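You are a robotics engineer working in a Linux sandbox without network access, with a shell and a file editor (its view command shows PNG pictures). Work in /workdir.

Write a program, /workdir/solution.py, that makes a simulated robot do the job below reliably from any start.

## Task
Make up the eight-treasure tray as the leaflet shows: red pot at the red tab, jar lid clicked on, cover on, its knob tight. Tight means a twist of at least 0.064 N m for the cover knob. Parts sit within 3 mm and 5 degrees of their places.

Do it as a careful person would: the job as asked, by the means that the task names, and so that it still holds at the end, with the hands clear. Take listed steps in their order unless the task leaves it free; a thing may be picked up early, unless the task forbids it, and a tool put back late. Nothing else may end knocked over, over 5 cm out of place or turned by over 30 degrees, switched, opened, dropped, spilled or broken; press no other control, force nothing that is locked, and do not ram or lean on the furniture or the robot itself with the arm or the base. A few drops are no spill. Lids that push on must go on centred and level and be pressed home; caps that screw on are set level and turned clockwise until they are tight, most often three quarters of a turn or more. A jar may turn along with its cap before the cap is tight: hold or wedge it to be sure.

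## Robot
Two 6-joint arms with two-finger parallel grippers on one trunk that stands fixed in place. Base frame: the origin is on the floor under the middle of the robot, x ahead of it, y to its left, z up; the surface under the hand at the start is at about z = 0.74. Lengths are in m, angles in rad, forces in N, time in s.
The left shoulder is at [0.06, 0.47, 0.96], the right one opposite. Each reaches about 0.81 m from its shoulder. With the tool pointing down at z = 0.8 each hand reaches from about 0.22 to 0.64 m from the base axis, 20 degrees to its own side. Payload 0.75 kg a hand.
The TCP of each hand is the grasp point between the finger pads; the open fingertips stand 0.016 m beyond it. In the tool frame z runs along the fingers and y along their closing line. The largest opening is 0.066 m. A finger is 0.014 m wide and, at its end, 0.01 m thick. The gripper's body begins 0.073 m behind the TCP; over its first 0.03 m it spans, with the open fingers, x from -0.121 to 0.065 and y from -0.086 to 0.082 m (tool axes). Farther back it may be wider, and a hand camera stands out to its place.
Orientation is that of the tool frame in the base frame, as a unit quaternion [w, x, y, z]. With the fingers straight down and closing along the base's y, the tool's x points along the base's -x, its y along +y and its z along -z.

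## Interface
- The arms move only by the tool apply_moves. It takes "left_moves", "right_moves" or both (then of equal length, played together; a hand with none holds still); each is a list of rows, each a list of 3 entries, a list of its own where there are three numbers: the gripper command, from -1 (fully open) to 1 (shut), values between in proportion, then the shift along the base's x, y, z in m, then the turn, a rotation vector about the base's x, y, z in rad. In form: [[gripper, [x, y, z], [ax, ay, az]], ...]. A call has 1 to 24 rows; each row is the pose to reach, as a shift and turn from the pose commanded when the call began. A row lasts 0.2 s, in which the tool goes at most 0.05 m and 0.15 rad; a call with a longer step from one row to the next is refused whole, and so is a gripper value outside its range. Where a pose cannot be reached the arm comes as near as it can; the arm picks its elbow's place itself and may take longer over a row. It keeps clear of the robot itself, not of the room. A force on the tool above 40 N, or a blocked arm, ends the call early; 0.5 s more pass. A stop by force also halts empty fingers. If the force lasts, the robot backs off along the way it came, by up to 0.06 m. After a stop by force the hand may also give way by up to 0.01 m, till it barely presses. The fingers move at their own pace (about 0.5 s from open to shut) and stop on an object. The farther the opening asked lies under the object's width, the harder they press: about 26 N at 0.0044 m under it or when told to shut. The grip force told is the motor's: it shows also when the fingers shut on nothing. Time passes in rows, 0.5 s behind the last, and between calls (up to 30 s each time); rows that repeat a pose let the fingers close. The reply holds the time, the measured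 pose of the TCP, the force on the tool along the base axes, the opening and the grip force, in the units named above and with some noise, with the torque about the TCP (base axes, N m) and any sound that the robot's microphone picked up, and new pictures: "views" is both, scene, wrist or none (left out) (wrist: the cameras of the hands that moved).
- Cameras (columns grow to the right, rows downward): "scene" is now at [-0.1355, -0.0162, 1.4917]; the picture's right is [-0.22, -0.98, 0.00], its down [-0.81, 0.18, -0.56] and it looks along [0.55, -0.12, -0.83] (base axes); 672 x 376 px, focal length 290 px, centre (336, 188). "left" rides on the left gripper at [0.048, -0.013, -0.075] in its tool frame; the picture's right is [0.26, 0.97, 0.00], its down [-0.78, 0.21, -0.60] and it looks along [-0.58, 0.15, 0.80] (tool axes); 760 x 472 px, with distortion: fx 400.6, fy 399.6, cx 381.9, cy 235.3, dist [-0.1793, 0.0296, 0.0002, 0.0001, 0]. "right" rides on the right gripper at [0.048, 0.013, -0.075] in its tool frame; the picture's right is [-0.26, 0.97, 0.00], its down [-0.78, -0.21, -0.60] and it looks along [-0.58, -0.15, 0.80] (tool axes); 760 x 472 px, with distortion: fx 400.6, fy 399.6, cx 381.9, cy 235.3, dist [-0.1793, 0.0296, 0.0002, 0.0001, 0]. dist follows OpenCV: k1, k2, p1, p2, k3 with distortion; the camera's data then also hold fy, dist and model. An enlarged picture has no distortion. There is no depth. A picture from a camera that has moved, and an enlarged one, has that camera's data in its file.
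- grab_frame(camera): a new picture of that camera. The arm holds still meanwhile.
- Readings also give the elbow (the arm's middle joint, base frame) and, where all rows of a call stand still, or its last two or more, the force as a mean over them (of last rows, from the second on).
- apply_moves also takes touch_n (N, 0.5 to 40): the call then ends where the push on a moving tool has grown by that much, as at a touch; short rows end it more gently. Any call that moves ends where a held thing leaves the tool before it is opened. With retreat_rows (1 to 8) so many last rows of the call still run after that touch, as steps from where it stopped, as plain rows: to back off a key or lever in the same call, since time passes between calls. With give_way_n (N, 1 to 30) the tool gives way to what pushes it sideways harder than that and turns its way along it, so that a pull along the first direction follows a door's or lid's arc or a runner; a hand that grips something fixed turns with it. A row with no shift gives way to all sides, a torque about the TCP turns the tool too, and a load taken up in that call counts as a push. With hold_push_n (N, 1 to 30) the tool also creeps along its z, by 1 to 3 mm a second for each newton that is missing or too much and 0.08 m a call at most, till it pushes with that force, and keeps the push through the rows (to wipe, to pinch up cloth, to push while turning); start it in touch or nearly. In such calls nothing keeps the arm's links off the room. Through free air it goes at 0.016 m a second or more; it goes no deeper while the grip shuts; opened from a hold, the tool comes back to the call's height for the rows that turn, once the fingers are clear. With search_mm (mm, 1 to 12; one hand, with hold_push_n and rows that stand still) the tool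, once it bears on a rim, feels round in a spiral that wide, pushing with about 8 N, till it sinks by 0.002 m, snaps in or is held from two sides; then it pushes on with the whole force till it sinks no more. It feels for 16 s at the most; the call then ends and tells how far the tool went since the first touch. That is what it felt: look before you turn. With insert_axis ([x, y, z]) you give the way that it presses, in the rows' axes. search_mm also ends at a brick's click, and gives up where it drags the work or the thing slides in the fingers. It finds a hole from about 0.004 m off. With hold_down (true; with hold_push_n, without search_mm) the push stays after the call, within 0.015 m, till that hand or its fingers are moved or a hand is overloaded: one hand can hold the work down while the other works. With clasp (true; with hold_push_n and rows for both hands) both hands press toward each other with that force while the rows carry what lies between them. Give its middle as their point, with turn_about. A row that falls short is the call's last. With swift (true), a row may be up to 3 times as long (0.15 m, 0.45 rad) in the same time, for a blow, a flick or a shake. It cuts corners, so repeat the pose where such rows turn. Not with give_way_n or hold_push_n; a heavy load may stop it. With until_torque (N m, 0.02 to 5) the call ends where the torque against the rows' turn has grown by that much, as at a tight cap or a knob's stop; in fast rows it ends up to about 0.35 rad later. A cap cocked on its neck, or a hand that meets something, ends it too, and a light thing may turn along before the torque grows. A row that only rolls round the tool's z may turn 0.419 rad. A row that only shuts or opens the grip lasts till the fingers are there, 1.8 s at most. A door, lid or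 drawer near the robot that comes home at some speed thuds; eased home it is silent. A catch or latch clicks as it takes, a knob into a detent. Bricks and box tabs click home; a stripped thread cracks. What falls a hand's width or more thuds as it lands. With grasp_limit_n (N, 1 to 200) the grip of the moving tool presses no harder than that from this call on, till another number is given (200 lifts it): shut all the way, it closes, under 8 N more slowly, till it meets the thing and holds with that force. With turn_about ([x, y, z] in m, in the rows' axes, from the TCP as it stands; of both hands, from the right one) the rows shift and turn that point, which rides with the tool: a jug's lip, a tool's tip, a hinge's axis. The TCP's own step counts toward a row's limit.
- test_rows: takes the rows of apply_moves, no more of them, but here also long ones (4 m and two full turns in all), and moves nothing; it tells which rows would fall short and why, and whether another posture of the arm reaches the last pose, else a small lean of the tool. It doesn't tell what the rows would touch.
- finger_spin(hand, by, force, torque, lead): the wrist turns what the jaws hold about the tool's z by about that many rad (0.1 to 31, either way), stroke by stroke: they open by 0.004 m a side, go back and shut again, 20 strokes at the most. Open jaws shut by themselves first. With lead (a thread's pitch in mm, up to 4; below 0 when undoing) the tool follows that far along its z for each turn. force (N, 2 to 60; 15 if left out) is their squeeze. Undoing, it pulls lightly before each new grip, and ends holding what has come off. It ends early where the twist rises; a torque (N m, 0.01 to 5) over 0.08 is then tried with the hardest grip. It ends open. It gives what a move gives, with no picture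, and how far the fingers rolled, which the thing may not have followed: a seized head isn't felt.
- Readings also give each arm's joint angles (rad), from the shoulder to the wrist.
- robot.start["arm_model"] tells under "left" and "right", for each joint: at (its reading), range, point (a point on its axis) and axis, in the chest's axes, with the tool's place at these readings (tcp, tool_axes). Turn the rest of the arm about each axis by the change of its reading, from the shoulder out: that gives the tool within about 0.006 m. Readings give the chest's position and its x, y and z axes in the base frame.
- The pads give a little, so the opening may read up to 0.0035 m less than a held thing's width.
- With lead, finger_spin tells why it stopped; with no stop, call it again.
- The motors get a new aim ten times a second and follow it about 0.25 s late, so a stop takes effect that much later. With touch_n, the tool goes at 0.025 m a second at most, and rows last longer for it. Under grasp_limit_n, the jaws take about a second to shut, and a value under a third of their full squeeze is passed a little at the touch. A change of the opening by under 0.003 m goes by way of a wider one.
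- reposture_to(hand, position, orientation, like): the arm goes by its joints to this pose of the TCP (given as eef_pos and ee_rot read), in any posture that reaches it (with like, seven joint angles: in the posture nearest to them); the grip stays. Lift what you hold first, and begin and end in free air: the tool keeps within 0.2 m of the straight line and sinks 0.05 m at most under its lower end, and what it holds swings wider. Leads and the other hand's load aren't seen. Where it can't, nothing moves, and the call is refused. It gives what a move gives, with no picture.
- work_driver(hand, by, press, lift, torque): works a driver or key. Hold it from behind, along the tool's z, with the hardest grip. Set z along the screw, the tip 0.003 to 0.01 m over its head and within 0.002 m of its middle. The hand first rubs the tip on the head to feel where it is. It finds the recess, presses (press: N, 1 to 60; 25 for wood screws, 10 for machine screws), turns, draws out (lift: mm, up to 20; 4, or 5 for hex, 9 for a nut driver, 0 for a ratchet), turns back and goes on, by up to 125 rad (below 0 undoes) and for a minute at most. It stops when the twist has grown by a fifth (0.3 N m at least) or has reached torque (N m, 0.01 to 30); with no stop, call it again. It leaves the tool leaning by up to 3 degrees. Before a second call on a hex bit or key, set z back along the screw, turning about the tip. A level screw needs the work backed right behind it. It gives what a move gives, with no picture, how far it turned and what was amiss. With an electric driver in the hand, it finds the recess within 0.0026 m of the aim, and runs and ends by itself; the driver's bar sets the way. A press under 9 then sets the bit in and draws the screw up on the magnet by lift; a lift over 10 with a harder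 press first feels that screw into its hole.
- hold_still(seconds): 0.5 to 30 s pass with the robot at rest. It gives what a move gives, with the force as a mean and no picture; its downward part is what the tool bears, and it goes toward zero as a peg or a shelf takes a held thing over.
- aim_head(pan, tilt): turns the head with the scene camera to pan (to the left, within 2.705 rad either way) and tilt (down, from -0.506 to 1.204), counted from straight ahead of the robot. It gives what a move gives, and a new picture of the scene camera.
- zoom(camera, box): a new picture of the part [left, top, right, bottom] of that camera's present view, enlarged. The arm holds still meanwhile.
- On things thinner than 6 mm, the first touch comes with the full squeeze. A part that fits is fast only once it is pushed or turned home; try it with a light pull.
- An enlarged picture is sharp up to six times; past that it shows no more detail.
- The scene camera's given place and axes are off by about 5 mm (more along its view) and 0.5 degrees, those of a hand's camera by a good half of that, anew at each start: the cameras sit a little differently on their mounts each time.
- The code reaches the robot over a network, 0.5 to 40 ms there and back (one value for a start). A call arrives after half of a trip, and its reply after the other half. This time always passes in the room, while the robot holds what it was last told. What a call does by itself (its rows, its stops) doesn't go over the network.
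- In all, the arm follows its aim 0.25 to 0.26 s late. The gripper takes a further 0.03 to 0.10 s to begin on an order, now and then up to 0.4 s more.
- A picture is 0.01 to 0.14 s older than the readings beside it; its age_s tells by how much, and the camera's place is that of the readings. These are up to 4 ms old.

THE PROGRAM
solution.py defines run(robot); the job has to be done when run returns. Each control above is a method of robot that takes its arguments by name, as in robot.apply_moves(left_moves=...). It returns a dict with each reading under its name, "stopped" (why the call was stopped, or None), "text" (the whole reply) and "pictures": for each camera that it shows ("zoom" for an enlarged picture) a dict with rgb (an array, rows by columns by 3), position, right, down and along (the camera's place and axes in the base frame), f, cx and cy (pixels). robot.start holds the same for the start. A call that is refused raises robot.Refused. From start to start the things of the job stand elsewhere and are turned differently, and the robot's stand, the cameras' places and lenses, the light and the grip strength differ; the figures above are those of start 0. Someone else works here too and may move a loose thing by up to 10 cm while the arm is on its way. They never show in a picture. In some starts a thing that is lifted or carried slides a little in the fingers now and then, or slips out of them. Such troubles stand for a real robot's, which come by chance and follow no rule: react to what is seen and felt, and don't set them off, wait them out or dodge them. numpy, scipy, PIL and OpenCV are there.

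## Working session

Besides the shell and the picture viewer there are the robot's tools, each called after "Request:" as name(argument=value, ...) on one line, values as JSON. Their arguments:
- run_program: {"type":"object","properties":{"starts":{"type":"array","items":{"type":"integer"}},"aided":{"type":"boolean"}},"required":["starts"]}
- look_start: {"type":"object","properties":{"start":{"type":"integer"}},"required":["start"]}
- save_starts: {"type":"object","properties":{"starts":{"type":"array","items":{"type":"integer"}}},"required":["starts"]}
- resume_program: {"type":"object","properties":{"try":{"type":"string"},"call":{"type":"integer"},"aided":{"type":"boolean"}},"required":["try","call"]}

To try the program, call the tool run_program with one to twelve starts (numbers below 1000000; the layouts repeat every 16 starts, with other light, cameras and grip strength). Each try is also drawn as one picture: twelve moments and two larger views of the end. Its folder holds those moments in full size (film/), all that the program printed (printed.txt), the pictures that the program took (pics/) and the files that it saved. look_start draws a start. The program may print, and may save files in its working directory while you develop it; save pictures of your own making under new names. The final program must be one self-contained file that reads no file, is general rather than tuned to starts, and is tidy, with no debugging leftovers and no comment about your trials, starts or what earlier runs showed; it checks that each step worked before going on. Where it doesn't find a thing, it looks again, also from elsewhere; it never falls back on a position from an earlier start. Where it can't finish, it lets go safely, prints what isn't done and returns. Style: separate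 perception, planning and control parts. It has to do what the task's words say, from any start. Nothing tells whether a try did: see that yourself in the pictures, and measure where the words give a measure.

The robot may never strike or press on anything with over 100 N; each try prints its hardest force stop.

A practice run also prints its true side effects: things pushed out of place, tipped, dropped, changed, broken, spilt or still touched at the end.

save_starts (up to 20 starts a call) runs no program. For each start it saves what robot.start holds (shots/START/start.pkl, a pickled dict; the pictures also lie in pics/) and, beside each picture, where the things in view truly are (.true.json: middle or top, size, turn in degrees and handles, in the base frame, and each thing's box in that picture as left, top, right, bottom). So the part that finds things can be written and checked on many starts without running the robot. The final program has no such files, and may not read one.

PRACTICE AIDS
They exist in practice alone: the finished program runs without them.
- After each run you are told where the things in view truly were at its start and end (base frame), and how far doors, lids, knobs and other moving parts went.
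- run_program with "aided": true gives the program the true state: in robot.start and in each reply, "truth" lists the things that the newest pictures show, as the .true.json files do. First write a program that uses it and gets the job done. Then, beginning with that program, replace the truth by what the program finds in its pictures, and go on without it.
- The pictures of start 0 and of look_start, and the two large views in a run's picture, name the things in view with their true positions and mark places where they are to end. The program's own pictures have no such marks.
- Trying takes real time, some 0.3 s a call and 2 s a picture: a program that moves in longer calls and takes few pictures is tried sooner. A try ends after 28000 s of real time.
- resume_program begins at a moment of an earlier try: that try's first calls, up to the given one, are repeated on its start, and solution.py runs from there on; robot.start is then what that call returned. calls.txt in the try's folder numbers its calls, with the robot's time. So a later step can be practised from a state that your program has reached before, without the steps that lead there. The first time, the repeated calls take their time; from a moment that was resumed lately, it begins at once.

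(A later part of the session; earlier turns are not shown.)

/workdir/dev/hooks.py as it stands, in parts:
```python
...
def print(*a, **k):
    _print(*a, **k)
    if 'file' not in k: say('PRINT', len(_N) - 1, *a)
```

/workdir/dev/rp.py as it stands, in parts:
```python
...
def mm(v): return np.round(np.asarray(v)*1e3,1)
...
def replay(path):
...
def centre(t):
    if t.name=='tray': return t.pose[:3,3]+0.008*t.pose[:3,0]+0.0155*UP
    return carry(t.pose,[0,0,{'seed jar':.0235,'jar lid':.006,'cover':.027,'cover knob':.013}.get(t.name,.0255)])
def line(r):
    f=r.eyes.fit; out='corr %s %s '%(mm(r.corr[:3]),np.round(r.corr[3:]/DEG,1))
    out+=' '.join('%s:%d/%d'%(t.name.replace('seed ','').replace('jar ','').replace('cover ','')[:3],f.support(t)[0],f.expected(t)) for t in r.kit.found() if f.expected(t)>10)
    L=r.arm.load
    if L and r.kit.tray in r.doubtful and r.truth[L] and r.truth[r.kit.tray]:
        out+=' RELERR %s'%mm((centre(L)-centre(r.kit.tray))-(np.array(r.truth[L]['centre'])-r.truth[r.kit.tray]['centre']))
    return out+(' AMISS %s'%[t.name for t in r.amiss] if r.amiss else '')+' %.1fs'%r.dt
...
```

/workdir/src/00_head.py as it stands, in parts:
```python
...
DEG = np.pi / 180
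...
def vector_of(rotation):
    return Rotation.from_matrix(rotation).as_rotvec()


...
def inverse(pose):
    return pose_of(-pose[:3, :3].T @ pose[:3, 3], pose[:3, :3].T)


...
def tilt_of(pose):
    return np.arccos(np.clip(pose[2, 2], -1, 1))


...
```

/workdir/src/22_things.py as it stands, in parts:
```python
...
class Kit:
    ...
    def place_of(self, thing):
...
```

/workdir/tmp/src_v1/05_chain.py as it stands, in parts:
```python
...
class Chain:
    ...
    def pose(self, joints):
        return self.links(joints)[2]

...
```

```bash
cd /workdir && cat dev/hooks.py dev/rp.py dev/q1.py dev/lk.py dev/res.py dev/xr.py dev/mk.sh dev/ed.py dev/s1.py
```

```text
# ---- development only ----
import pickle, time
np.set_printoptions(precision=1, suppress=True, linewidth=220)
_N = [0]
_LOG = open('dev.txt', 'w')
def say(*a):
    print(*a, file=_LOG, flush=True)
def mm(v): return np.round(np.asarray(v) * 1e3, 1)
def show(T): return '%s %s' % (mm(T[:3, 3] - TABLE_Z * UP), np.round(vector_of(T[:3, :3]) / DEG, 1))
def draw(view, fit, scale=1):
    im = np.clip(view.image * 190, 0, 255).astype(np.uint8)[..., ::-1].copy()
    im[view.blind > 0] = im[view.blind > 0] * 0.7 + [60, 0, 0]
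    for s in fit.sightings:
        if s.view is not view: continue
        px, _ = s.in_picture(); m, w = s.misses(2.0); ok = (abs(m) < 1.3) & (w > 0.15)
        for u, o in zip(px, ok):
            cv2.circle(im, tuple(np.round(u * 16).astype(int)), 14, (0, 255, 0) if o else (255, 0, 255), -1, cv2.LINE_AA, 4)
    return im
_NAMES = {'tray': 'lacquer tray', 'cover': 'tray cover'}
def true_of(link, thing):
    for t in link.readings.get('truth') or []:
        if t['name'] == _NAMES.get(thing.name, thing.name.replace(' pot', ' snack pot')): return t
_look = Eyes.look
def look(self, arm, *doubtful):
    before = arm.tool; t0 = time.process_time()
    state = dict(poses=[t.pose for t in self.kit.things], placed=[t.placed for t in self.kit.things], side=arm.side, shoulder=arm.chain.shoulder, joints=arm.joints, gap=arm.gap,
                 cal=(arm.calibration.state.copy(), arm.calibration.covariance.copy(), arm.calibration.last_joints), mount=arm.mount, hold=arm.hold,
                 load=arm.load and arm.load.name, doubtful=[t.name for t in doubtful])
    amiss = _look(self, arm, *doubtful); _N[0] += 1
    state.update(picture={k: (v if k != 'rgb' else cv2.imencode('.png', v)[1]) for k, v in self.link.readings['pictures'][arm.side].items()}, truth=self.link.readings.get('truth'),
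                 after=[t.pose for t in self.kit.things], camera=self.hand_view.camera.pose)
    pickle.dump(state, open('look%03d.pkl' % _N[0], 'wb'))
    cv2.imwrite('look%03d.jpg' % _N[0], draw(self.hand_view, self.fit))
    d = twist_between(before, arm.tool)
    say('  look%03d t=%.0f %s corr' % (_N[0], self.link.readings['time_s'], arm.side), mm(d[:3]), np.round(d[3:] / DEG, 1), 'sd', mm(np.sqrt(np.diag(self.hand_view.camera.covariance))[:3]),
        ' '.join('%s:%d/%d' % (t.name.replace('seed ', '').replace('jar ', '').replace('cover ', '')[:3], self.fit.support(t)[0], self.fit.expected(t)) for t in self.kit.found() if self.fit.expected(t) > 10),
        'AMISS %s' % [t.name for t in amiss] if amiss else '', '%.1fs' % (time.process_time() - t0))
    return amiss
Eyes.look = look
def tsay(link, *things):
    for th in things:
        t = true_of(link, th)
        say('     ', th.name, 'est', show(th.pose) if th.pose is not None else None, 'true', t and (t['centre'], t['yaw'], t['tilt'], t['foot_top_z']))
_call = Link.call
def call(self, control, **a):
    r = _call(self, control, **a); _N.append(0)
    extra = [l for l in r['text'].split('\n') if not l.startswith(('time_s', 'left_', 'right_', 'chest', 'head pan', 'left joints', 'right joints', 'taken')) and l.strip()]
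    if (extra and control != 'zoom') or r.get('stopped'): say('  call', len(_N) - 1, control, r.get('stopped'), extra)
    return r
Link.call = call
def traced(cls, name):
    f = getattr(cls, name)
    def g(self, *a, **k):
        leg = a[0] if a and isinstance(a[0], Leg) else None
        say('[%d] %s' % (len(_N) - 1, name), '%s %s lean %.0f %s' % (leg.thing.name, leg.arm.side, np.arcsin(leg.grip[2, 0]) / -DEG, '' if leg.spot is None else show(leg.spot)) if leg and name in ('reach',) else '')
        r = f(self, *a, **k)
        if leg and name in ('take', 'let_go', 'lower_in'):
            say('   ', name, 'done gap %.1f' % (leg.arm.gap * 1e3), 'F', leg.arm.reading('contact_force'), 'h %.1f' % (self.height_of(leg) * 1e3) if name == 'lower_in' else 'rel ' + show(raised(inverse(self.goal_of(leg)) @ leg.thing.pose, TABLE_Z)) if name == 'let_go' else ''); tsay(self.eyes.link, leg.thing)
        return r
    setattr(cls, name, g)
for _n in ('reach', 'take', 'let_go', 'lower_in', 'press_lid', 'run_down', 'tighten', 'get_clear'): traced(Hands, _n)
_settle = Arm.settle
def settle(self, pose, *a, **k):
    n = len(_N); m = self.miss(pose); _settle(self, pose, *a, **k); say('    settle %.1f -> %s in %d' % (m * 1e3, mm(twist_between(self.tool, pose)), len(_N) - n))
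Arm.settle = settle
_JOB = []
_ji = Job.__init__
def ji(self, robot): _ji(self, robot); _JOB.append(self)
Job.__init__ = ji
def save_state(H):
    st = dict(things=[(t.pose, t.placed) for t in H.kit.things], foreign=H.eyes.foreign, bench=np.packbits(H.planner.bench), head=(H.eyes.head.pose, H.eyes.head.doubt, {k: (v if k != 'rgb' else v.shape) for k, v in H.eyes.head_picture.items()}),
              arms=[{k: v for k, v in vars(a).items() if k not in ('link', 'load', 'chain', 'calibration')} | dict(cal={k: v for k, v in vars(a.calibration).items() if k != 'chain'}, load=a.load and a.load.name) for a in H.arms],
              readings={k: v for k, v in H.eyes.link.readings.items() if k not in ('pictures', 'truth')}, working=H.working and H.working.side, sounds=H.eyes.link.sounds, in_reach=_JOB[-1].tray_in_reach, home=_JOB[-1].tray_home)
    pickle.dump(st, open('state%d.pkl' % (len(_N) - 1), 'wb'))
def load_state(robot, blob):
    import base64, zlib
    st = pickle.loads(zlib.decompress(base64.b64decode(blob)))
    link = Link(robot); link.readings = st['readings'] | link.readings; kit = Kit(); eyes = Eyes(link, kit); eyes.foreign = st['foreign']
    eyes.head = Body(st['head'][0], doubt=st['head'][1]); eyes.head_picture = st['head'][2] | dict(rgb=np.full(st['head'][2]['rgb'], 128, np.uint8))
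    for t, (p, pl) in zip(kit.things, st['things']): t.pose, t.placed = p, pl
    arms = []
    for d in st['arms']:
        a = Arm.__new__(Arm); vars(a).update(d); a.link = link; a.chain = Chain(a.side, link.readings); a.calibration = Calibration(a.chain); vars(a.calibration).update(d['cal'])
        a.load = next((t for t in kit.things if t.name == d['load']), None); arms.append(a)
    pl = Planner(kit, arms, eyes); pl.bench = np.unpackbits(st['bench'])[:pl.bench.size].reshape(pl.bench.shape)
    H = Hands(kit, arms, eyes, pl); H.working = next((a for a in arms if a.side == st['working']), None); link.sounds = st.get('sounds', [])
    _N.extend([0] * RESUME_AT)
    job = Job.__new__(Job); job.link, job.kit, job.eyes, job.arms, job.planner, job.hands = link, kit, eyes, arms, pl, H
    job.ready = True; job.tray_in_reach = st.get('in_reach', True); job.knob_tight = False; job.tray_home = st.get('home')
    _JOB.append(job)
    return job
_reach = Hands.reach
def reach(self, leg): save_state(self); _reach(self, leg)
Hands.reach = reach
_MOVES = []
_follow = Arm.follow
def follow(self, path, speed, force=np.zeros(3), free=True):
    rec = dict(side=self.side, q0=self.joints, aim0=self.chain.solve(self.aim), path=np.array(path), speed=speed, force=force, free=free, bias=self.bias.copy(), load=self.load and self.load.name, call=len(_N), shoulder=self.chain.shoulder)
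    _follow(self, path, speed, force, free)
    rec.update(q1=self.joints, aim1=self.chain.solve(self.aim), F=self.reading('contact_force'), T=self.reading('torque')); _MOVES.append(rec)
    if np.any(force): say('     push', -force[2], self.reading('contact_force'), mm(self.tool[:3, 3]))
    if len(_MOVES) % 10 == 0: pickle.dump(_MOVES, open('moves.pkl', 'wb'))
Arm.follow = follow
_glance = Eyes.glance
def glance(self, middle):
    t0 = time.process_time(); moved = _glance(self, middle); say('  glance', [t.name for t in moved], '%.1fs' % (time.process_time() - t0)); tsay(self.link, *moved); return moved
Eyes.glance = glance
_twist = Arm.twist
def twist(self):
    t = _twist(self); say('    twist %.3f gap %.1f grasp %.1f' % (t, self.gap * 1e3, self.reading('grasp_force'))); return t
Arm.twist = twist
_tb = Hands.turn_back
def tb(self, leg):
    _tb(self, leg); k, c, t = (true_of(self.eyes.link, x) for x in (self.kit.knob, self.kit.cover, self.kit.tray))
    say('    stroke: travel %.1f' % (self.kit.knob_travel() * 1e3), k and (k['centre'], k['yaw'], k['foot_top_z'][0]), c and (c['yaw'], c['tilt']), t and (t['centre'], t['yaw']))
Hands.turn_back = tb
_st = Planner.strokes
def strokes(self, knob):
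    leg, swing = _st(self, knob); say('strokes', leg.arm.side, 'swing %.0f' % (swing / DEG)); return leg, swing
Planner.strokes = strokes
_sv = Eyes.survey
def survey(self):
    before = [t.pose for t in self.kit.things]; t0 = time.process_time(); _sv(self); say('[%d] survey %.1fs' % (len(_N) - 1, time.process_time() - t0))
    if any(b is not None for b in before): tsay(self.link, *[t for t, b in zip(self.kit.things, before) if b is None or t.pose is None or length((b - t.pose)[:3, 3]) > 0.005])
Eyes.survey = survey
_print = print
def print(*a, **k):
    _print(*a, **k)
    if 'file' not in k: say('PRINT', len(_N) - 1, *a)
"""replay saved looks: rp.py run_dir [numbers]"""
exec(open('/workdir/dev/geo2.py').read())
import types,time,re
_NAMES = {'tray': 'lacquer tray', 'cover': 'tray cover'}
def mm(v): return np.round(np.asarray(v)*1e3,1)
class FakeArm:
    tool=property(lambda s:s.calibration.true_pose(s.joints))
def replay(path):
    st=pickle.load(open(path,'rb')); p=dict(st['picture']); p['rgb']=cv2.imdecode(p['rgb'],1)
    s=int(re.search(r'start(\d+)',path).group(1))%16
    start=pickle.load(open(f'shots/{s}/start.pkl','rb'))
    kit=Kit()
    for t,P,pl in zip(kit.things,st['poses'],st['placed']): t.pose=P; t.placed=pl
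    a=FakeArm(); a.side=st['side']; a.joints=st['joints']; a.gap=st['gap']; a.mount=st['mount']; a.hold=st['hold']
    a.chain=Chain(a.side,start)
    if 'shoulder' in st: a.chain.shoulder=st['shoulder']
    a.calibration=Calibration(a.chain); a.calibration.state,a.calibration.covariance,a.calibration.last_joints=[x.copy() for x in st['cal']]
    by={t.name:t for t in kit.things}; a.load=by.get(st['load'])
    link=types.SimpleNamespace(call=lambda *x,**k:{'pictures':{a.side:p}})
    eyes=Eyes(link,kit); before=a.tool; t0=time.time()
    amiss=eyes.look(a,*[by[n] for n in st['doubtful']])
    truth={t['name']:t for t in st['truth'] or []}
    tr={t:truth.get(_NAMES.get(t.name,t.name.replace(' pot',' snack pot'))) for t in kit.things}
    return types.SimpleNamespace(st=st,kit=kit,arm=a,eyes=eyes,amiss=amiss,corr=twist_between(before,a.tool),dt=time.time()-t0,truth=tr,doubtful=[by[n] for n in st['doubtful']])
def centre(t):
    if t.name=='tray': return t.pose[:3,3]+0.008*t.pose[:3,0]+0.0155*UP
    return carry(t.pose,[0,0,{'seed jar':.0235,'jar lid':.006,'cover':.027,'cover knob':.013}.get(t.name,.0255)])
def line(r):
    f=r.eyes.fit; out='corr %s %s '%(mm(r.corr[:3]),np.round(r.corr[3:]/DEG,1))
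    out+=' '.join('%s:%d/%d'%(t.name.replace('seed ','').replace('jar ','').replace('cover ','')[:3],f.support(t)[0],f.expected(t)) for t in r.kit.found() if f.expected(t)>10)
    L=r.arm.load
    if L and r.kit.tray in r.doubtful and r.truth[L] and r.truth[r.kit.tray]:
        out+=' RELERR %s'%mm((centre(L)-centre(r.kit.tray))-(np.array(r.truth[L]['centre'])-r.truth[r.kit.tray]['centre']))
    return out+(' AMISS %s'%[t.name for t in r.amiss] if r.amiss else '')+' %.1fs'%r.dt
if __name__=='__main__':
    d=sys.argv[1]; ims=[]
    for path in ([f'runs/{d}/look{int(n):03d}.pkl' for n in sys.argv[2:]] or sorted(glob.glob(f'runs/{d}/look*.pkl'))):
        r=replay(path); print(path[-7:-4],r.st['load'] or '-',line(r))
        if sys.argv[2:]: ims.append(draw(r.eyes.hand_view,r.eyes.fit,1,False))
    if ims: tile(ims,'tmp/a.png',2,760,472)
__name__='x'
exec(open('/workdir/dev/rp.py').read())
UNSETTLED=free_doubt(0.003,3*DEG)
for d in sys.argv[1:]:
    for path in sorted(glob.glob(f'runs/{d}/look*.pkl')):
        st=pickle.load(open(path,'rb')); names=[t.name for t in Kit().things] if 'names' not in globals() else names
        if not st['doubtful'] or not st['placed'][names.index(st['doubtful'][0])]: continue
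        r=replay(path); t=r.doubtful[0]; f=r.eyes.fit
        rel=inverse(r.kit.place_of(t))@t.pose
        print(path[-20:-4],t.name[:9],'%d/%d'%(f.support(t)[0],f.expected(t)),mm(rel[:3,3]),'tilt %.1f'%(tilt_of(rel)/DEG),'yaw %.1f'%(wrapped(yaw_of(rel),t.period or 1e-9)/DEG),'sd',mm(np.sqrt(np.diag(t.covariance))) if t.covariance is not None else None)
import sys,cv2,numpy as np
d=sys.argv[1]; ims=[cv2.imread('/workdir/runs/%s/look%03d.jpg'%(d,int(i))) for i in sys.argv[2:]]
if len(ims)%2: ims.append(0*ims[0])
cv2.imwrite('/workdir/tmp/a.png',np.vstack([np.hstack(ims[k:k+2]) for k in range(0,len(ims),2)]))
import sys,base64,zlib
d,n=sys.argv[1:3]
open('/workdir/tmp/blob.py','w').write('\nRESUME_AT=%s\nBLOB=%r\n'%(n,base64.b64encode(zlib.compress(open(f'/workdir/runs/{d}/state{n}.pkl','rb').read()))))

def run(robot):
    job = load_state(robot, BLOB); job.work(); print('left', [s.words for s in job.steps_left()])
#!/bin/bash
cd /workdir; cat src/*.py "$@" > solution.py; python3 -m py_compile solution.py && echo built
def edit(p,*pairs):
    p='/workdir/'+p; s=open(p).read()
    for a,b in pairs:
        assert s.count(a)>=1,(p,a)
        s=s.replace(a,b)
    open(p,'w').write(s)
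def between(p,a,b,new):
    p='/workdir/'+p; s=open(p).read(); i=s.index(a); j=s.index(b,i) if b else len(s)
    open(p,'w').write(s[:i]+new+s[j:])
exec(open('/workdir/dev/geo2.py').read())
import time
NAMES={'tray':'lacquer tray','cover':'tray cover'}
def survey(s):
    d=glob.glob(f'runs/00[89]_start{s}/pics')[0]; p0=load(d+'/003_scene')
    cam=Body(campose(p0),doubt=free_doubt(.006,.01)+doubt_along(0.012*campose(p0)[:3,2]))
    V=[View(load(d+'/%03d_zoom'%i),cam) for i in (4,5,6,7)]
    kit=Kit(); t0=time.time()
    for t in kit.things: t.pose=locate(t,V,kit.found())
    miss=[t.name for t in kit.things if t.pose is None]
    for t in kit.found(): t.doubt=SOUGHT
    f=Fit(V,kit.found()).slide([(v,[t]) for v in V for t in kit.found()],8).refine((5,3))
    f.shares=np.array([f.support(t)[1] for t in kit.found()])
    kit.tray.pose=turned(kit.tray.pose,tab_turn(kit.tray,V,kit.found()[1:]))
    return kit,V,f,miss,time.time()-t0
if __name__=='__main__':
  ims=[];out={}
  for s in map(int,sys.argv[1:]):
    kit,V,f,miss,dt=survey(s)
    T={t['name']:t for t in json.load(open(f'shots/{s}/pics/000_scene.true.json'))['things']}
    E=[];Y=[]
    for t in kit.found():
        tt=T.get(NAMES.get(t.name,t.name.replace(' pot',' snack pot')))
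        if tt: E.append(t.pose[:2,3]-tt['centre'][:2]-[0.008*(t is kit.tray),0]); Y.append(wrapped(yaw_of(t.pose)-(tt['yaw']+90)*DEG,t.period) if t.period else 0)
    E=np.array(E)*1e3
    print(s,miss,'%.1fs'%dt,'mean',E.mean(0),'max dev %.1f'%np.abs(E-E.mean(0)).max(),'yaw %.1f'%(np.abs(Y).max()/DEG),'tab %.0f'%(yaw_of(kit.tray.pose)/DEG),f.shares)
    H=foreign_heights(V,kit.found(),0.004)
    im=cv2.applyColorMap((H/0.15*255).astype(np.uint8),cv2.COLORMAP_JET)
    for t in kit.found(): cv2.polylines(im,[((footprint(t)[:,0]-WORK_AREA[0])/0.004)[:,::-1].astype(np.int32)],True,(255,255,255))
    ims.append(im[::-1,::-1]); pickle.dump(([t.pose for t in kit.things],H),open(f'tmp/survey{s}.pkl','wb'))
  tile(ims,'tmp/h%s.png'%sys.argv[1],4,450,242)
```

```bash
cd /workdir && grep -n "" runs/020_start97/dev.txt | sed -n '/look054/,/look066/p' | cut -c1-260; python3 dev/lk.py 020_start97 57 58 59 60 61 62
```

```text
177:  look054 t=386 right corr [-0.4 -0.4 -0.7] [-0.2  0.3  0.1] sd [0.8 0.8 0.3] yel:152/166 pin:15/19 kno:87/88  0.6s
178:  glance [] 0.9s
179:  look055 t=390 right corr [-0.1 -0.1  0.2] [-0.1 -0.  -0. ] sd [0.8 0.9 0.2] yel:70/90 kno:87/88  0.5s
180:    settle 2.5 -> [ 0.3  0.2 -0.1  5.4 -1.3  2.5] in 2
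181:    settle 0.1 -> [-0.   0.1  0.   1.1  1.2 -1.6] in 0
182:  look056 t=395 right corr [ 0.2 -0.2  0.4] [-0.  -0.1 -0. ] sd [0.8 0.9 0.6] yel:84/119 kno:80/81  0.5s
183:    take done gap 25.2 F [-1.9, -0.4, 3.0] 
184:      yellow pot est [ 583.4 -257.2    0.1] [ 0.4 -0.3 16.2] true ([0.579, -0.244, 0.765], -73.0, 0, [0.74, 0.791])
185:  look057 t=407 right corr [1.  0.6 2.7] [ 0.4 -0.2 -0.1] sd [0.8 0.9 0.7] tra:32/32 yel:84/121 gre:165/217 cov:200/257  0.9s
186:[257] lower_in 
187:  look058 t=409 right corr [-0.2 -0.3 -0.4] [-0.   0.   0.1] sd [0.8 0.8 0.5] tra:32/33 yel:83/122 gre:152/205 cov:211/275  1.4s
188:    settle 2.5 -> [-0.7  0.2 -0.1 -0.5 -1.5  2.6] in 1
189:  look059 t=424 right corr [0.1 0.1 0.3] [ 0.   0.1 -0.1] sd [0.8 0.7 0.4] tra:28/29 yel:93/118 gre:144/207 cov:188/250  0.8s
190:    settle 5.8 -> [ -4.8  -1.7 -10.3 -10.5  22.2   5.6] in 4
191:  look060 t=438 right corr [0.6 0.1 0. ] [ 0.1 -0.2  0. ] sd [0.8 0.8 0.5] tra:27/32 yel:100/117 gre:65/123 cov:201/272  1.5s
192:    settle 3.5 -> [ 1.9  0.   1.2 -2.1  3.8 -3.4] in 4
193:PRINT 282 Could not put the yellow pot in its place: the yellow pot does not go down into its place.
194:[282] get_clear 
195:  look061 t=458 right corr [-1.2  0.5 -0.8] [ 0.2  0.3 -0.1] sd [0.8 0.9 0.5] tra:99/103 pur:82/84 yel:84/118 cov:117/151  0.7s
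196:  call 291 apply_moves stopped in row 9 (right hand): the force on the tool passed its limit at 40 N (the readings are from after the stop); the commanded pose is now the measured one ['stops so far: 1, the hardest at 40 N', 'stopped in row 9 (right hand):
197:PRINT 291 Could not clear the hands: the right arm was stopped: stopped in row 9 (right hand): the force on the tool passed its limit at 40 N (the readings are from after the stop); the commanded pose is now the measured one.
198:[291] get_clear 
199:  call 292 apply_moves None ['stops so far: 1, the hardest at 40 N']
200:  call 293 reposture_to None ['stops so far: 1, the hardest at 40 N']
201:  call 294 apply_moves None ['stops so far: 1, the hardest at 40 N']
202:  call 295 apply_moves None ['stops so far: 1, the hardest at 40 N']
203:  call 296 apply_moves None ['stops so far: 1, the hardest at 40 N']
204:  look062 t=469 right corr [ 0.1 -0.1  0. ] [ 0.  -0.1 -0. ] sd [0.8 0.8 0.4] tra:109/115 pur:94/98 cov:70/99 AMISS ['yellow pot'] 1.2s
205:  call 298 apply_moves None ['stops so far: 1, the hardest at 40 N']
206:  call 299 apply_moves stopped in row 8 (right hand): the force on the tool passed its limit at 45 N (the readings are from after the stop); the commanded pose is now the measured one ['stops so far: 2, the hardest at 45 N', 'stopped in row 8 (right hand):
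207:PRINT 299 Could not clear the hands: the right arm was stopped: stopped in row 8 (right hand): the force on the tool passed its limit at 45 N (the readings are from after the stop); the commanded pose is now the measured one.
208:[299] get_clear 
209:  call 300 apply_moves None ['stops so far: 2, the hardest at 45 N']
210:  call 301 reposture_to None ['stops so far: 2, the hardest at 45 N']
211:  call 302 apply_moves None ['stops so far: 2, the hardest at 45 N']
212:  call 303 apply_moves None ['stops so far: 2, the hardest at 45 N']
213:  look063 t=478 right corr [-0.2  0.2 -0.2] [0. 0. 0.] sd [0.8 0.7 0.4] tra:107/112 pur:93/98 cov:74/113 AMISS ['yellow pot'] 1.2s
214:  call 305 apply_moves None ['stops so far: 2, the hardest at 45 N']
215:  call 306 apply_moves stopped in row 8 (right hand): the force on the tool passed its limit at 44 N (the readings are from after the stop); the commanded pose is now the measured one ['stops so far: 3, the hardest at 45 N', 'stopped in row 8 (right hand):
216:PRINT 306 Could not clear the hands: the right arm was stopped: stopped in row 8 (right hand): the force on the tool passed its limit at 44 N (the readings are from after the stop); the commanded pose is now the measured one.
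217:[306] take 
218:[306] reach yellow pot right lean 40 
219:  call 307 apply_moves None ['stops so far: 3, the hardest at 45 N']
220:  call 308 apply_moves None ['stops so far: 3, the hardest at 45 N']
221:  call 309 apply_moves None ['stops so far: 3, the hardest at 45 N']
222:  look064 t=491 right corr [-0. -0.  0.] [-0.  0. -0.] sd [1.9 2.2 3.3]  AMISS ['yellow pot'] 0.6s
223:  glance ['yellow pot'] 1.7s
224:      yellow pot est [ 616.6 -182.2    0. ] [  0.    0.  173.6] true ([0.612, -0.17, 0.765], 84.0, 0, [0.74, 0.791])
225:PRINT 311 Planning anew: the yellow pot has been moved.
226:[311] take 
227:[311] reach yellow pot right lean 35 
228:  call 312 apply_moves None ['stops so far: 3, the hardest at 45 N']
229:  call 313 apply_moves None ['stops so far: 3, the hardest at 45 N']
230:  look065 t=497 right corr [ 0.4 -0.5  1.4] [-0.2 -0.2 -0. ] sd [1.2 1.1 1.6] kno:58/60 AMISS ['yellow pot'] 0.7s
231:  glance ['yellow pot'] 1.9s
232:      yellow pot est [ 617.7 -182.9    0. ] [  0.    0.  173.6] true ([0.612, -0.17, 0.765], 84.0, 0, [0.74, 0.791])
233:PRINT 315 Planning anew: the yellow pot has been moved.
234:[315] take 
235:[315] reach yellow pot right lean 40 
236:  call 316 apply_moves None ['stops so far: 3, the hardest at 45 N']
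237:  look066 t=500 right corr [-0.5  0.4 -0.9] [0.1 0.1 0. ] sd [1.1 1.  1.5] kno:64/65 AMISS ['yellow pot'] 0.7s
```

View /workdir/tmp/a.png

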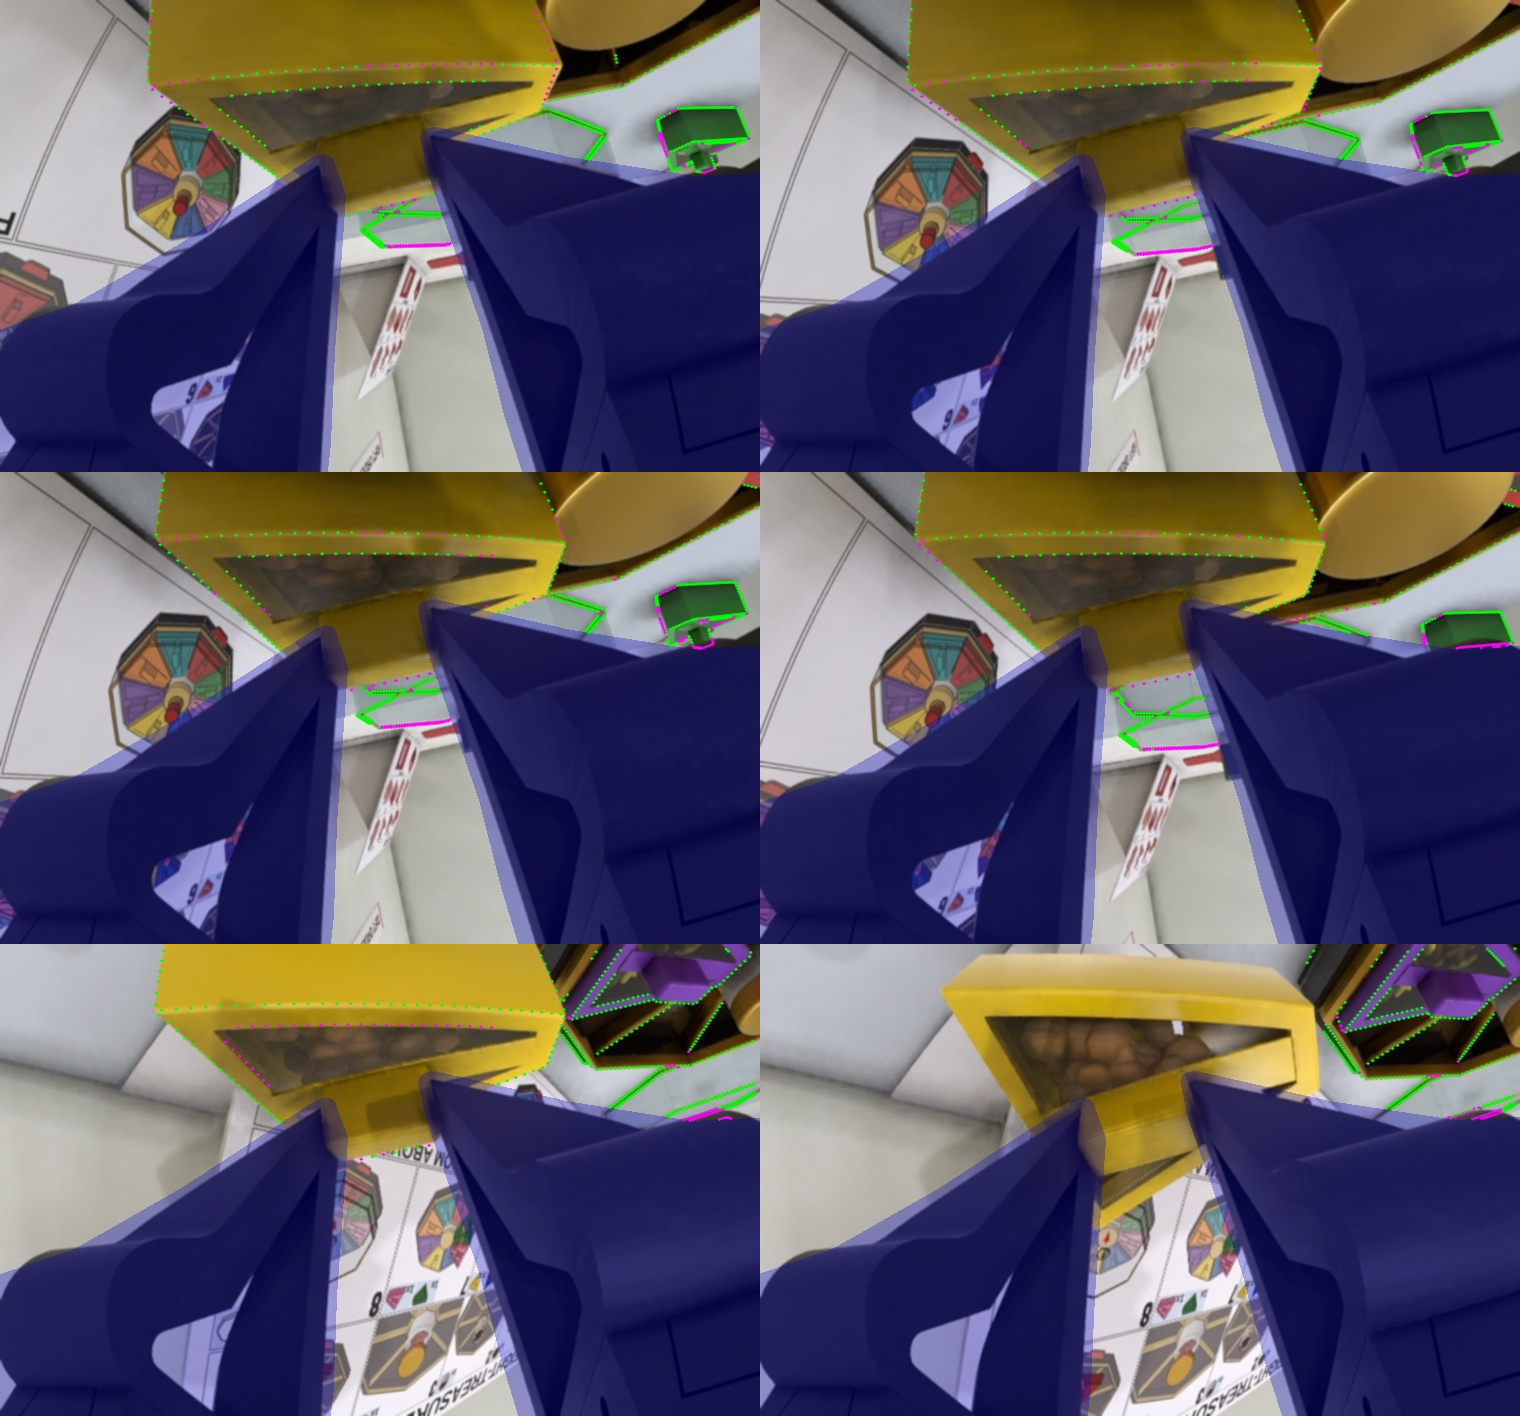

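```bash
cd /workdir && export OMP_NUM_THREADS=1 OPENBLAS_NUM_THREADS=1; cat dev/geo2.py | head -30; grep -n "reach \|lower_in done\|let_go done" runs/020_start97/dev.txt | head -40 | cut -c1-200; cat > dev/q2.py <<'E'
__name__='x'
exec(open('/workdir/dev/rp.py').read())
d=sys.argv[1]
for n in sys.argv[2:]:
    r=replay(f'runs/{d}/look{int(n):03d}.pkl'); print(n,line(r))
    for t in {r.arm.load,r.kit.tray,*r.doubtful}-{None}:
        tr=r.truth[t]; print('    ',t.name,mm(centre(t)),np.round(vector_of(t.pose[:3,:3])/DEG,1),'tilt %.1f'%(tilt_of(t.pose)/DEG),tr and (tr['centre'],tr['yaw'],tr['tilt'],tr['foot_top_z']))
    t=r.arm.load or (r.doubtful and r.doubtful[0])
    if t and t is not r.kit.tray:
        rel=inverse(r.kit.place_of(t))@t.pose; print('     rel',mm(rel[:3,3]),np.round(vector_of(rel[:3,:3])/DEG,1))
E
python3 dev/q2.py 020_start97 56 57 58 59 60 61
```

```text
import json,glob,pickle,sys
for f in sorted(glob.glob('/workdir/src/*.py')): exec(compile(open(f).read(),f,'exec'))
np.set_printoptions(precision=2,suppress=True,linewidth=200)
def load(path):
    p=json.load(open(path+'.json')); p['rgb']=cv2.imread(path+'.png')[...,::-1].copy(); return p
def campose(p):
    R=np.array([p['right'],p['down'],p['along']]).T
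    return pose_of(p['position'],Rotation.from_matrix(R).as_matrix())
def draw(view,fit,scale=2,crop=True):
    im=np.clip(view.image*170,0,255).astype(np.uint8)[...,::-1]
    im=cv2.resize(im,None,fx=scale,fy=scale,interpolation=cv2.INTER_CUBIC)
    allp=[]
    for s in fit.sightings:
        if s.view is not view: continue
        px,_=s.in_picture(); allp.append(px)
        ok=np.ones(len(px),bool)
        if s.offsets is not None:
            m,w=s.misses(2.0); ok=(abs(m)<1.3)&(w>0.15)
        for u,o in zip(px,ok):
            cv2.circle(im,tuple(np.round(((u+0.5)*scale-0.5)*16).astype(int)),20,(0,255,0) if o else (255,0,255),-1,cv2.LINE_AA,4)
    if crop and allp:
        a=np.vstack(allp)*scale; lo=np.maximum(a.min(0)-25,0).astype(int); hi=(a.max(0)+25).astype(int)
        im=im[lo[1]:hi[1],lo[0]:hi[0]]
    return im
def tile(ims,out,cols=2,w=760,h=480):
    o=[]
    for im in ims:
        k=min(w/im.shape[1],h/im.shape[0]); im=cv2.resize(im,None,fx=k,fy=k,interpolation=cv2.INTER_AREA if k<1 else cv2.INTER_CUBIC)
        t=np.zeros((h,w,3),np.uint8); t[:im.shape[0],:im.shape[1]]=im[:h,:w]; o.append(t)
    while len(o)%cols: o.append(np.zeros_like(o[0]))
5:[14] reach tray right lean -0 [506.4 -61.5  -0. ] [ -0.    0.  179.6]
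16:    let_go done gap 24.8 F [0.4, -0.1, -2.7] rel [ 0.6 -1.7  0. ] [-0.  -0.  -0.1]
19:[30] reach seed jar right lean 10 
32:    lower_in done gap 55.2 F [-0.6, -1.5, 2.3] h -1.3
36:    let_go done gap 65.9 F [4.4, 5.2, -1.5] rel [-0.7 -0.1 -0. ] [ 0. -0.  0.]
39:[58] reach jar lid right lean -15 
52:    lower_in done gap 55.2 F [-0.3, 2.6, 8.2] h -0.1
56:    let_go done gap 65.9 F [1.2, 1.4, -1.8] rel [1.  0.3 0. ] [ 0.  -0.   0.1]
66:[91] reach red pot right lean -0 
79:    lower_in done gap 25.2 F [0.8, -0.3, 6.0] h 0.9
83:    let_go done gap 40.2 F [4.6, 5.3, -0.9] rel [-0.2  1.  -0. ] [-0.   0.  -0.2]
86:[119] reach teal pot right lean -0 
99:    lower_in done gap 25.4 F [0.6, -0.2, 5.6] h 0.2
103:    let_go done gap 40.4 F [0.3, 0.5, -2.5] rel [ 0.1  0.4 -0. ] [-0.   0.  -0.1]
106:[144] reach orange pot left lean 25 [ 314.3 -133.5    0. ] [  0.   0. 120.]
118:    let_go done gap 28.0 F [2.1, -5.2, -1.6] rel [-0.9  0.8 -0. ] [0.  0.  0.1]
121:[164] reach orange pot right lean -0 
134:    lower_in done gap 25.0 F [1.2, 0.9, 1.0] h -0.8
138:    let_go done gap 40.5 F [4.4, 3.8, -0.9] rel [-0.5  0.5 -0. ] [-0.  -0.  -0.2]
141:[189] reach purple pot left lean -0 [368.7  61.3   0. ] [  0.   0. 135.]
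153:    let_go done gap 40.2 F [2.2, -2.1, -1.5] rel [-0.2  2.4  0. ] [-0.   0.  -1.7]
156:[214] reach purple pot right lean 15 
169:    lower_in done gap 25.0 F [-2.9, -1.4, 4.3] h 0.5
173:    let_go done gap 40.1 F [4.8, 4.0, -0.8] rel [-0.1  0.  -0. ] [-0.  -0.   0.1]
176:[241] reach yellow pot right lean 40 
218:[306] reach yellow pot right lean 40 
227:[311] reach yellow pot right lean 35 
235:[315] reach yellow pot right lean 40 
242:[318] reach yellow pot right lean 35 
251:[323] reach yellow pot right lean 40 
258:[326] reach yellow pot right lean 40 
267:[331] reach yellow pot right lean 40 
274:[334] reach yellow pot right lean 40 
282:[338] reach yellow pot right lean 40 
56 corr [ 0.2 -0.2  0.4] [-0.  -0.1 -0. ] yel:84/119 kno:80/81 0.4s
     tray [497.  -61.9 755.5] [  0.   -0.  179.9] tilt 0.0 ([0.49, -0.049, 0.755], -90.0, 0, [0.74, 0.771])
     yellow pot [ 583.3 -257.4  765.6] [ 0.4 -0.3 16.2] tilt 0.5 ([0.579, -0.244, 0.765], -73.0, 0, [0.74, 0.791])
     rel [ -8.6 195.1  -5.9] [  -0.4   -0.5 -163.7]
57 corr [1.  0.6 2.7] [ 0.4 -0.2 -0.1] tra:32/32 yel:84/121 gre:165/217 cov:200/257 RELERR [-1.5 -0.6  0.6] 1.1s
     tray [498.5 -59.8 755.5] [  -0.     0.  -179.1] tilt 0.0 ([0.49, -0.049, 0.755], -90.0, 0, [0.74, 0.771])
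     yellow pot [576.9 -61.4 817.1] [ -1.8   2.3 180. ] tilt 1.9 ([0.57, -0.05, 0.816], 88.0, 3, [0.788, 0.845])
     rel [-0.6  3.5 45.6] [ 1.5  1.1 -0.9]
58 corr [-0.2 -0.3 -0.4] [-0.   0.   0.1] tra:32/33 yel:83/122 gre:152/205 cov:211/275 RELERR [-3.3 -2.5  0.2] 1.0s
     tray [499.1 -58.4 755.5] [  -0.     0.  -179.3] tilt 0.0 ([0.49, -0.049, 0.755], -90.0, 0, [0.74, 0.771])
     yellow pot [573.8 -58.9 801.7] [  -0.4   -0.3 -179.1] tilt 0.3 ([0.568, -0.047, 0.801], 89.0, 1, [0.774, 0.827])
     rel [ 3.7  1.5 30.2] [ 0.2 -0.3  0.2]
59 corr [0.1 0.1 0.3] [ 0.   0.1 -0.1] tra:28/29 yel:93/118 gre:144/207 cov:188/250 RELERR [ 0.1 -2.1  0.6] 0.7s
     yellow pot [574.4 -57.6 801.1] [  2.5  -6.3 179.4] tilt 4.4 ([0.568, -0.045, 0.8], 89.0, 5, [0.77, 0.83])
     tray [501.3 -56.6 755.5] [  -0.     0.  -179.5] tilt 0.0 ([0.495, -0.046, 0.755], -90.0, 0, [0.74, 0.771])
     rel [ 5.9 -0.1 29.7] [-4.1 -1.6 -1. ]
60 corr [0.6 0.1 0. ] [ 0.1 -0.2  0. ] tra:27/32 yel:100/117 gre:65/123 cov:201/272 RELERR [ 0.8 -0.8  1.1] 1.2s
     tray [502.3 -56.1 755.5] [  -0.     0.  -179.3] tilt 0.0 ([0.496, -0.045, 0.755], -89.0, 0, [0.74, 0.771])
     yellow pot [577.1 -57.9 800.6] [  -0.4    0.3 -179.5] tilt 0.3 ([0.57, -0.046, 0.799], 90.0, 1, [0.773, 0.825])
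     rel [ 3.6  2.7 29.1] [-0.2 -0.2 -0.2]
61 corr [-1.2  0.5 -0.8] [ 0.2  0.3 -0.1] tra:99/103 pur:82/84 yel:84/118 cov:117/151 0.6s
     yellow pot [ 645.  -216.   830.8] [  0.3  -0.4 150.2] tilt 0.4 ([0.64, -0.203, 0.831], 60.0, 0, [0.805, 0.856])
     tray [503.  -56.3 755.5] [  -0.     0.  -179.3] tilt 0.0 ([0.497, -0.044, 0.755], -89.0, 0, [0.74, 0.771])
     rel [-61.8 161.2  59.3] [ -0.3  -0.2 -30.5]
```

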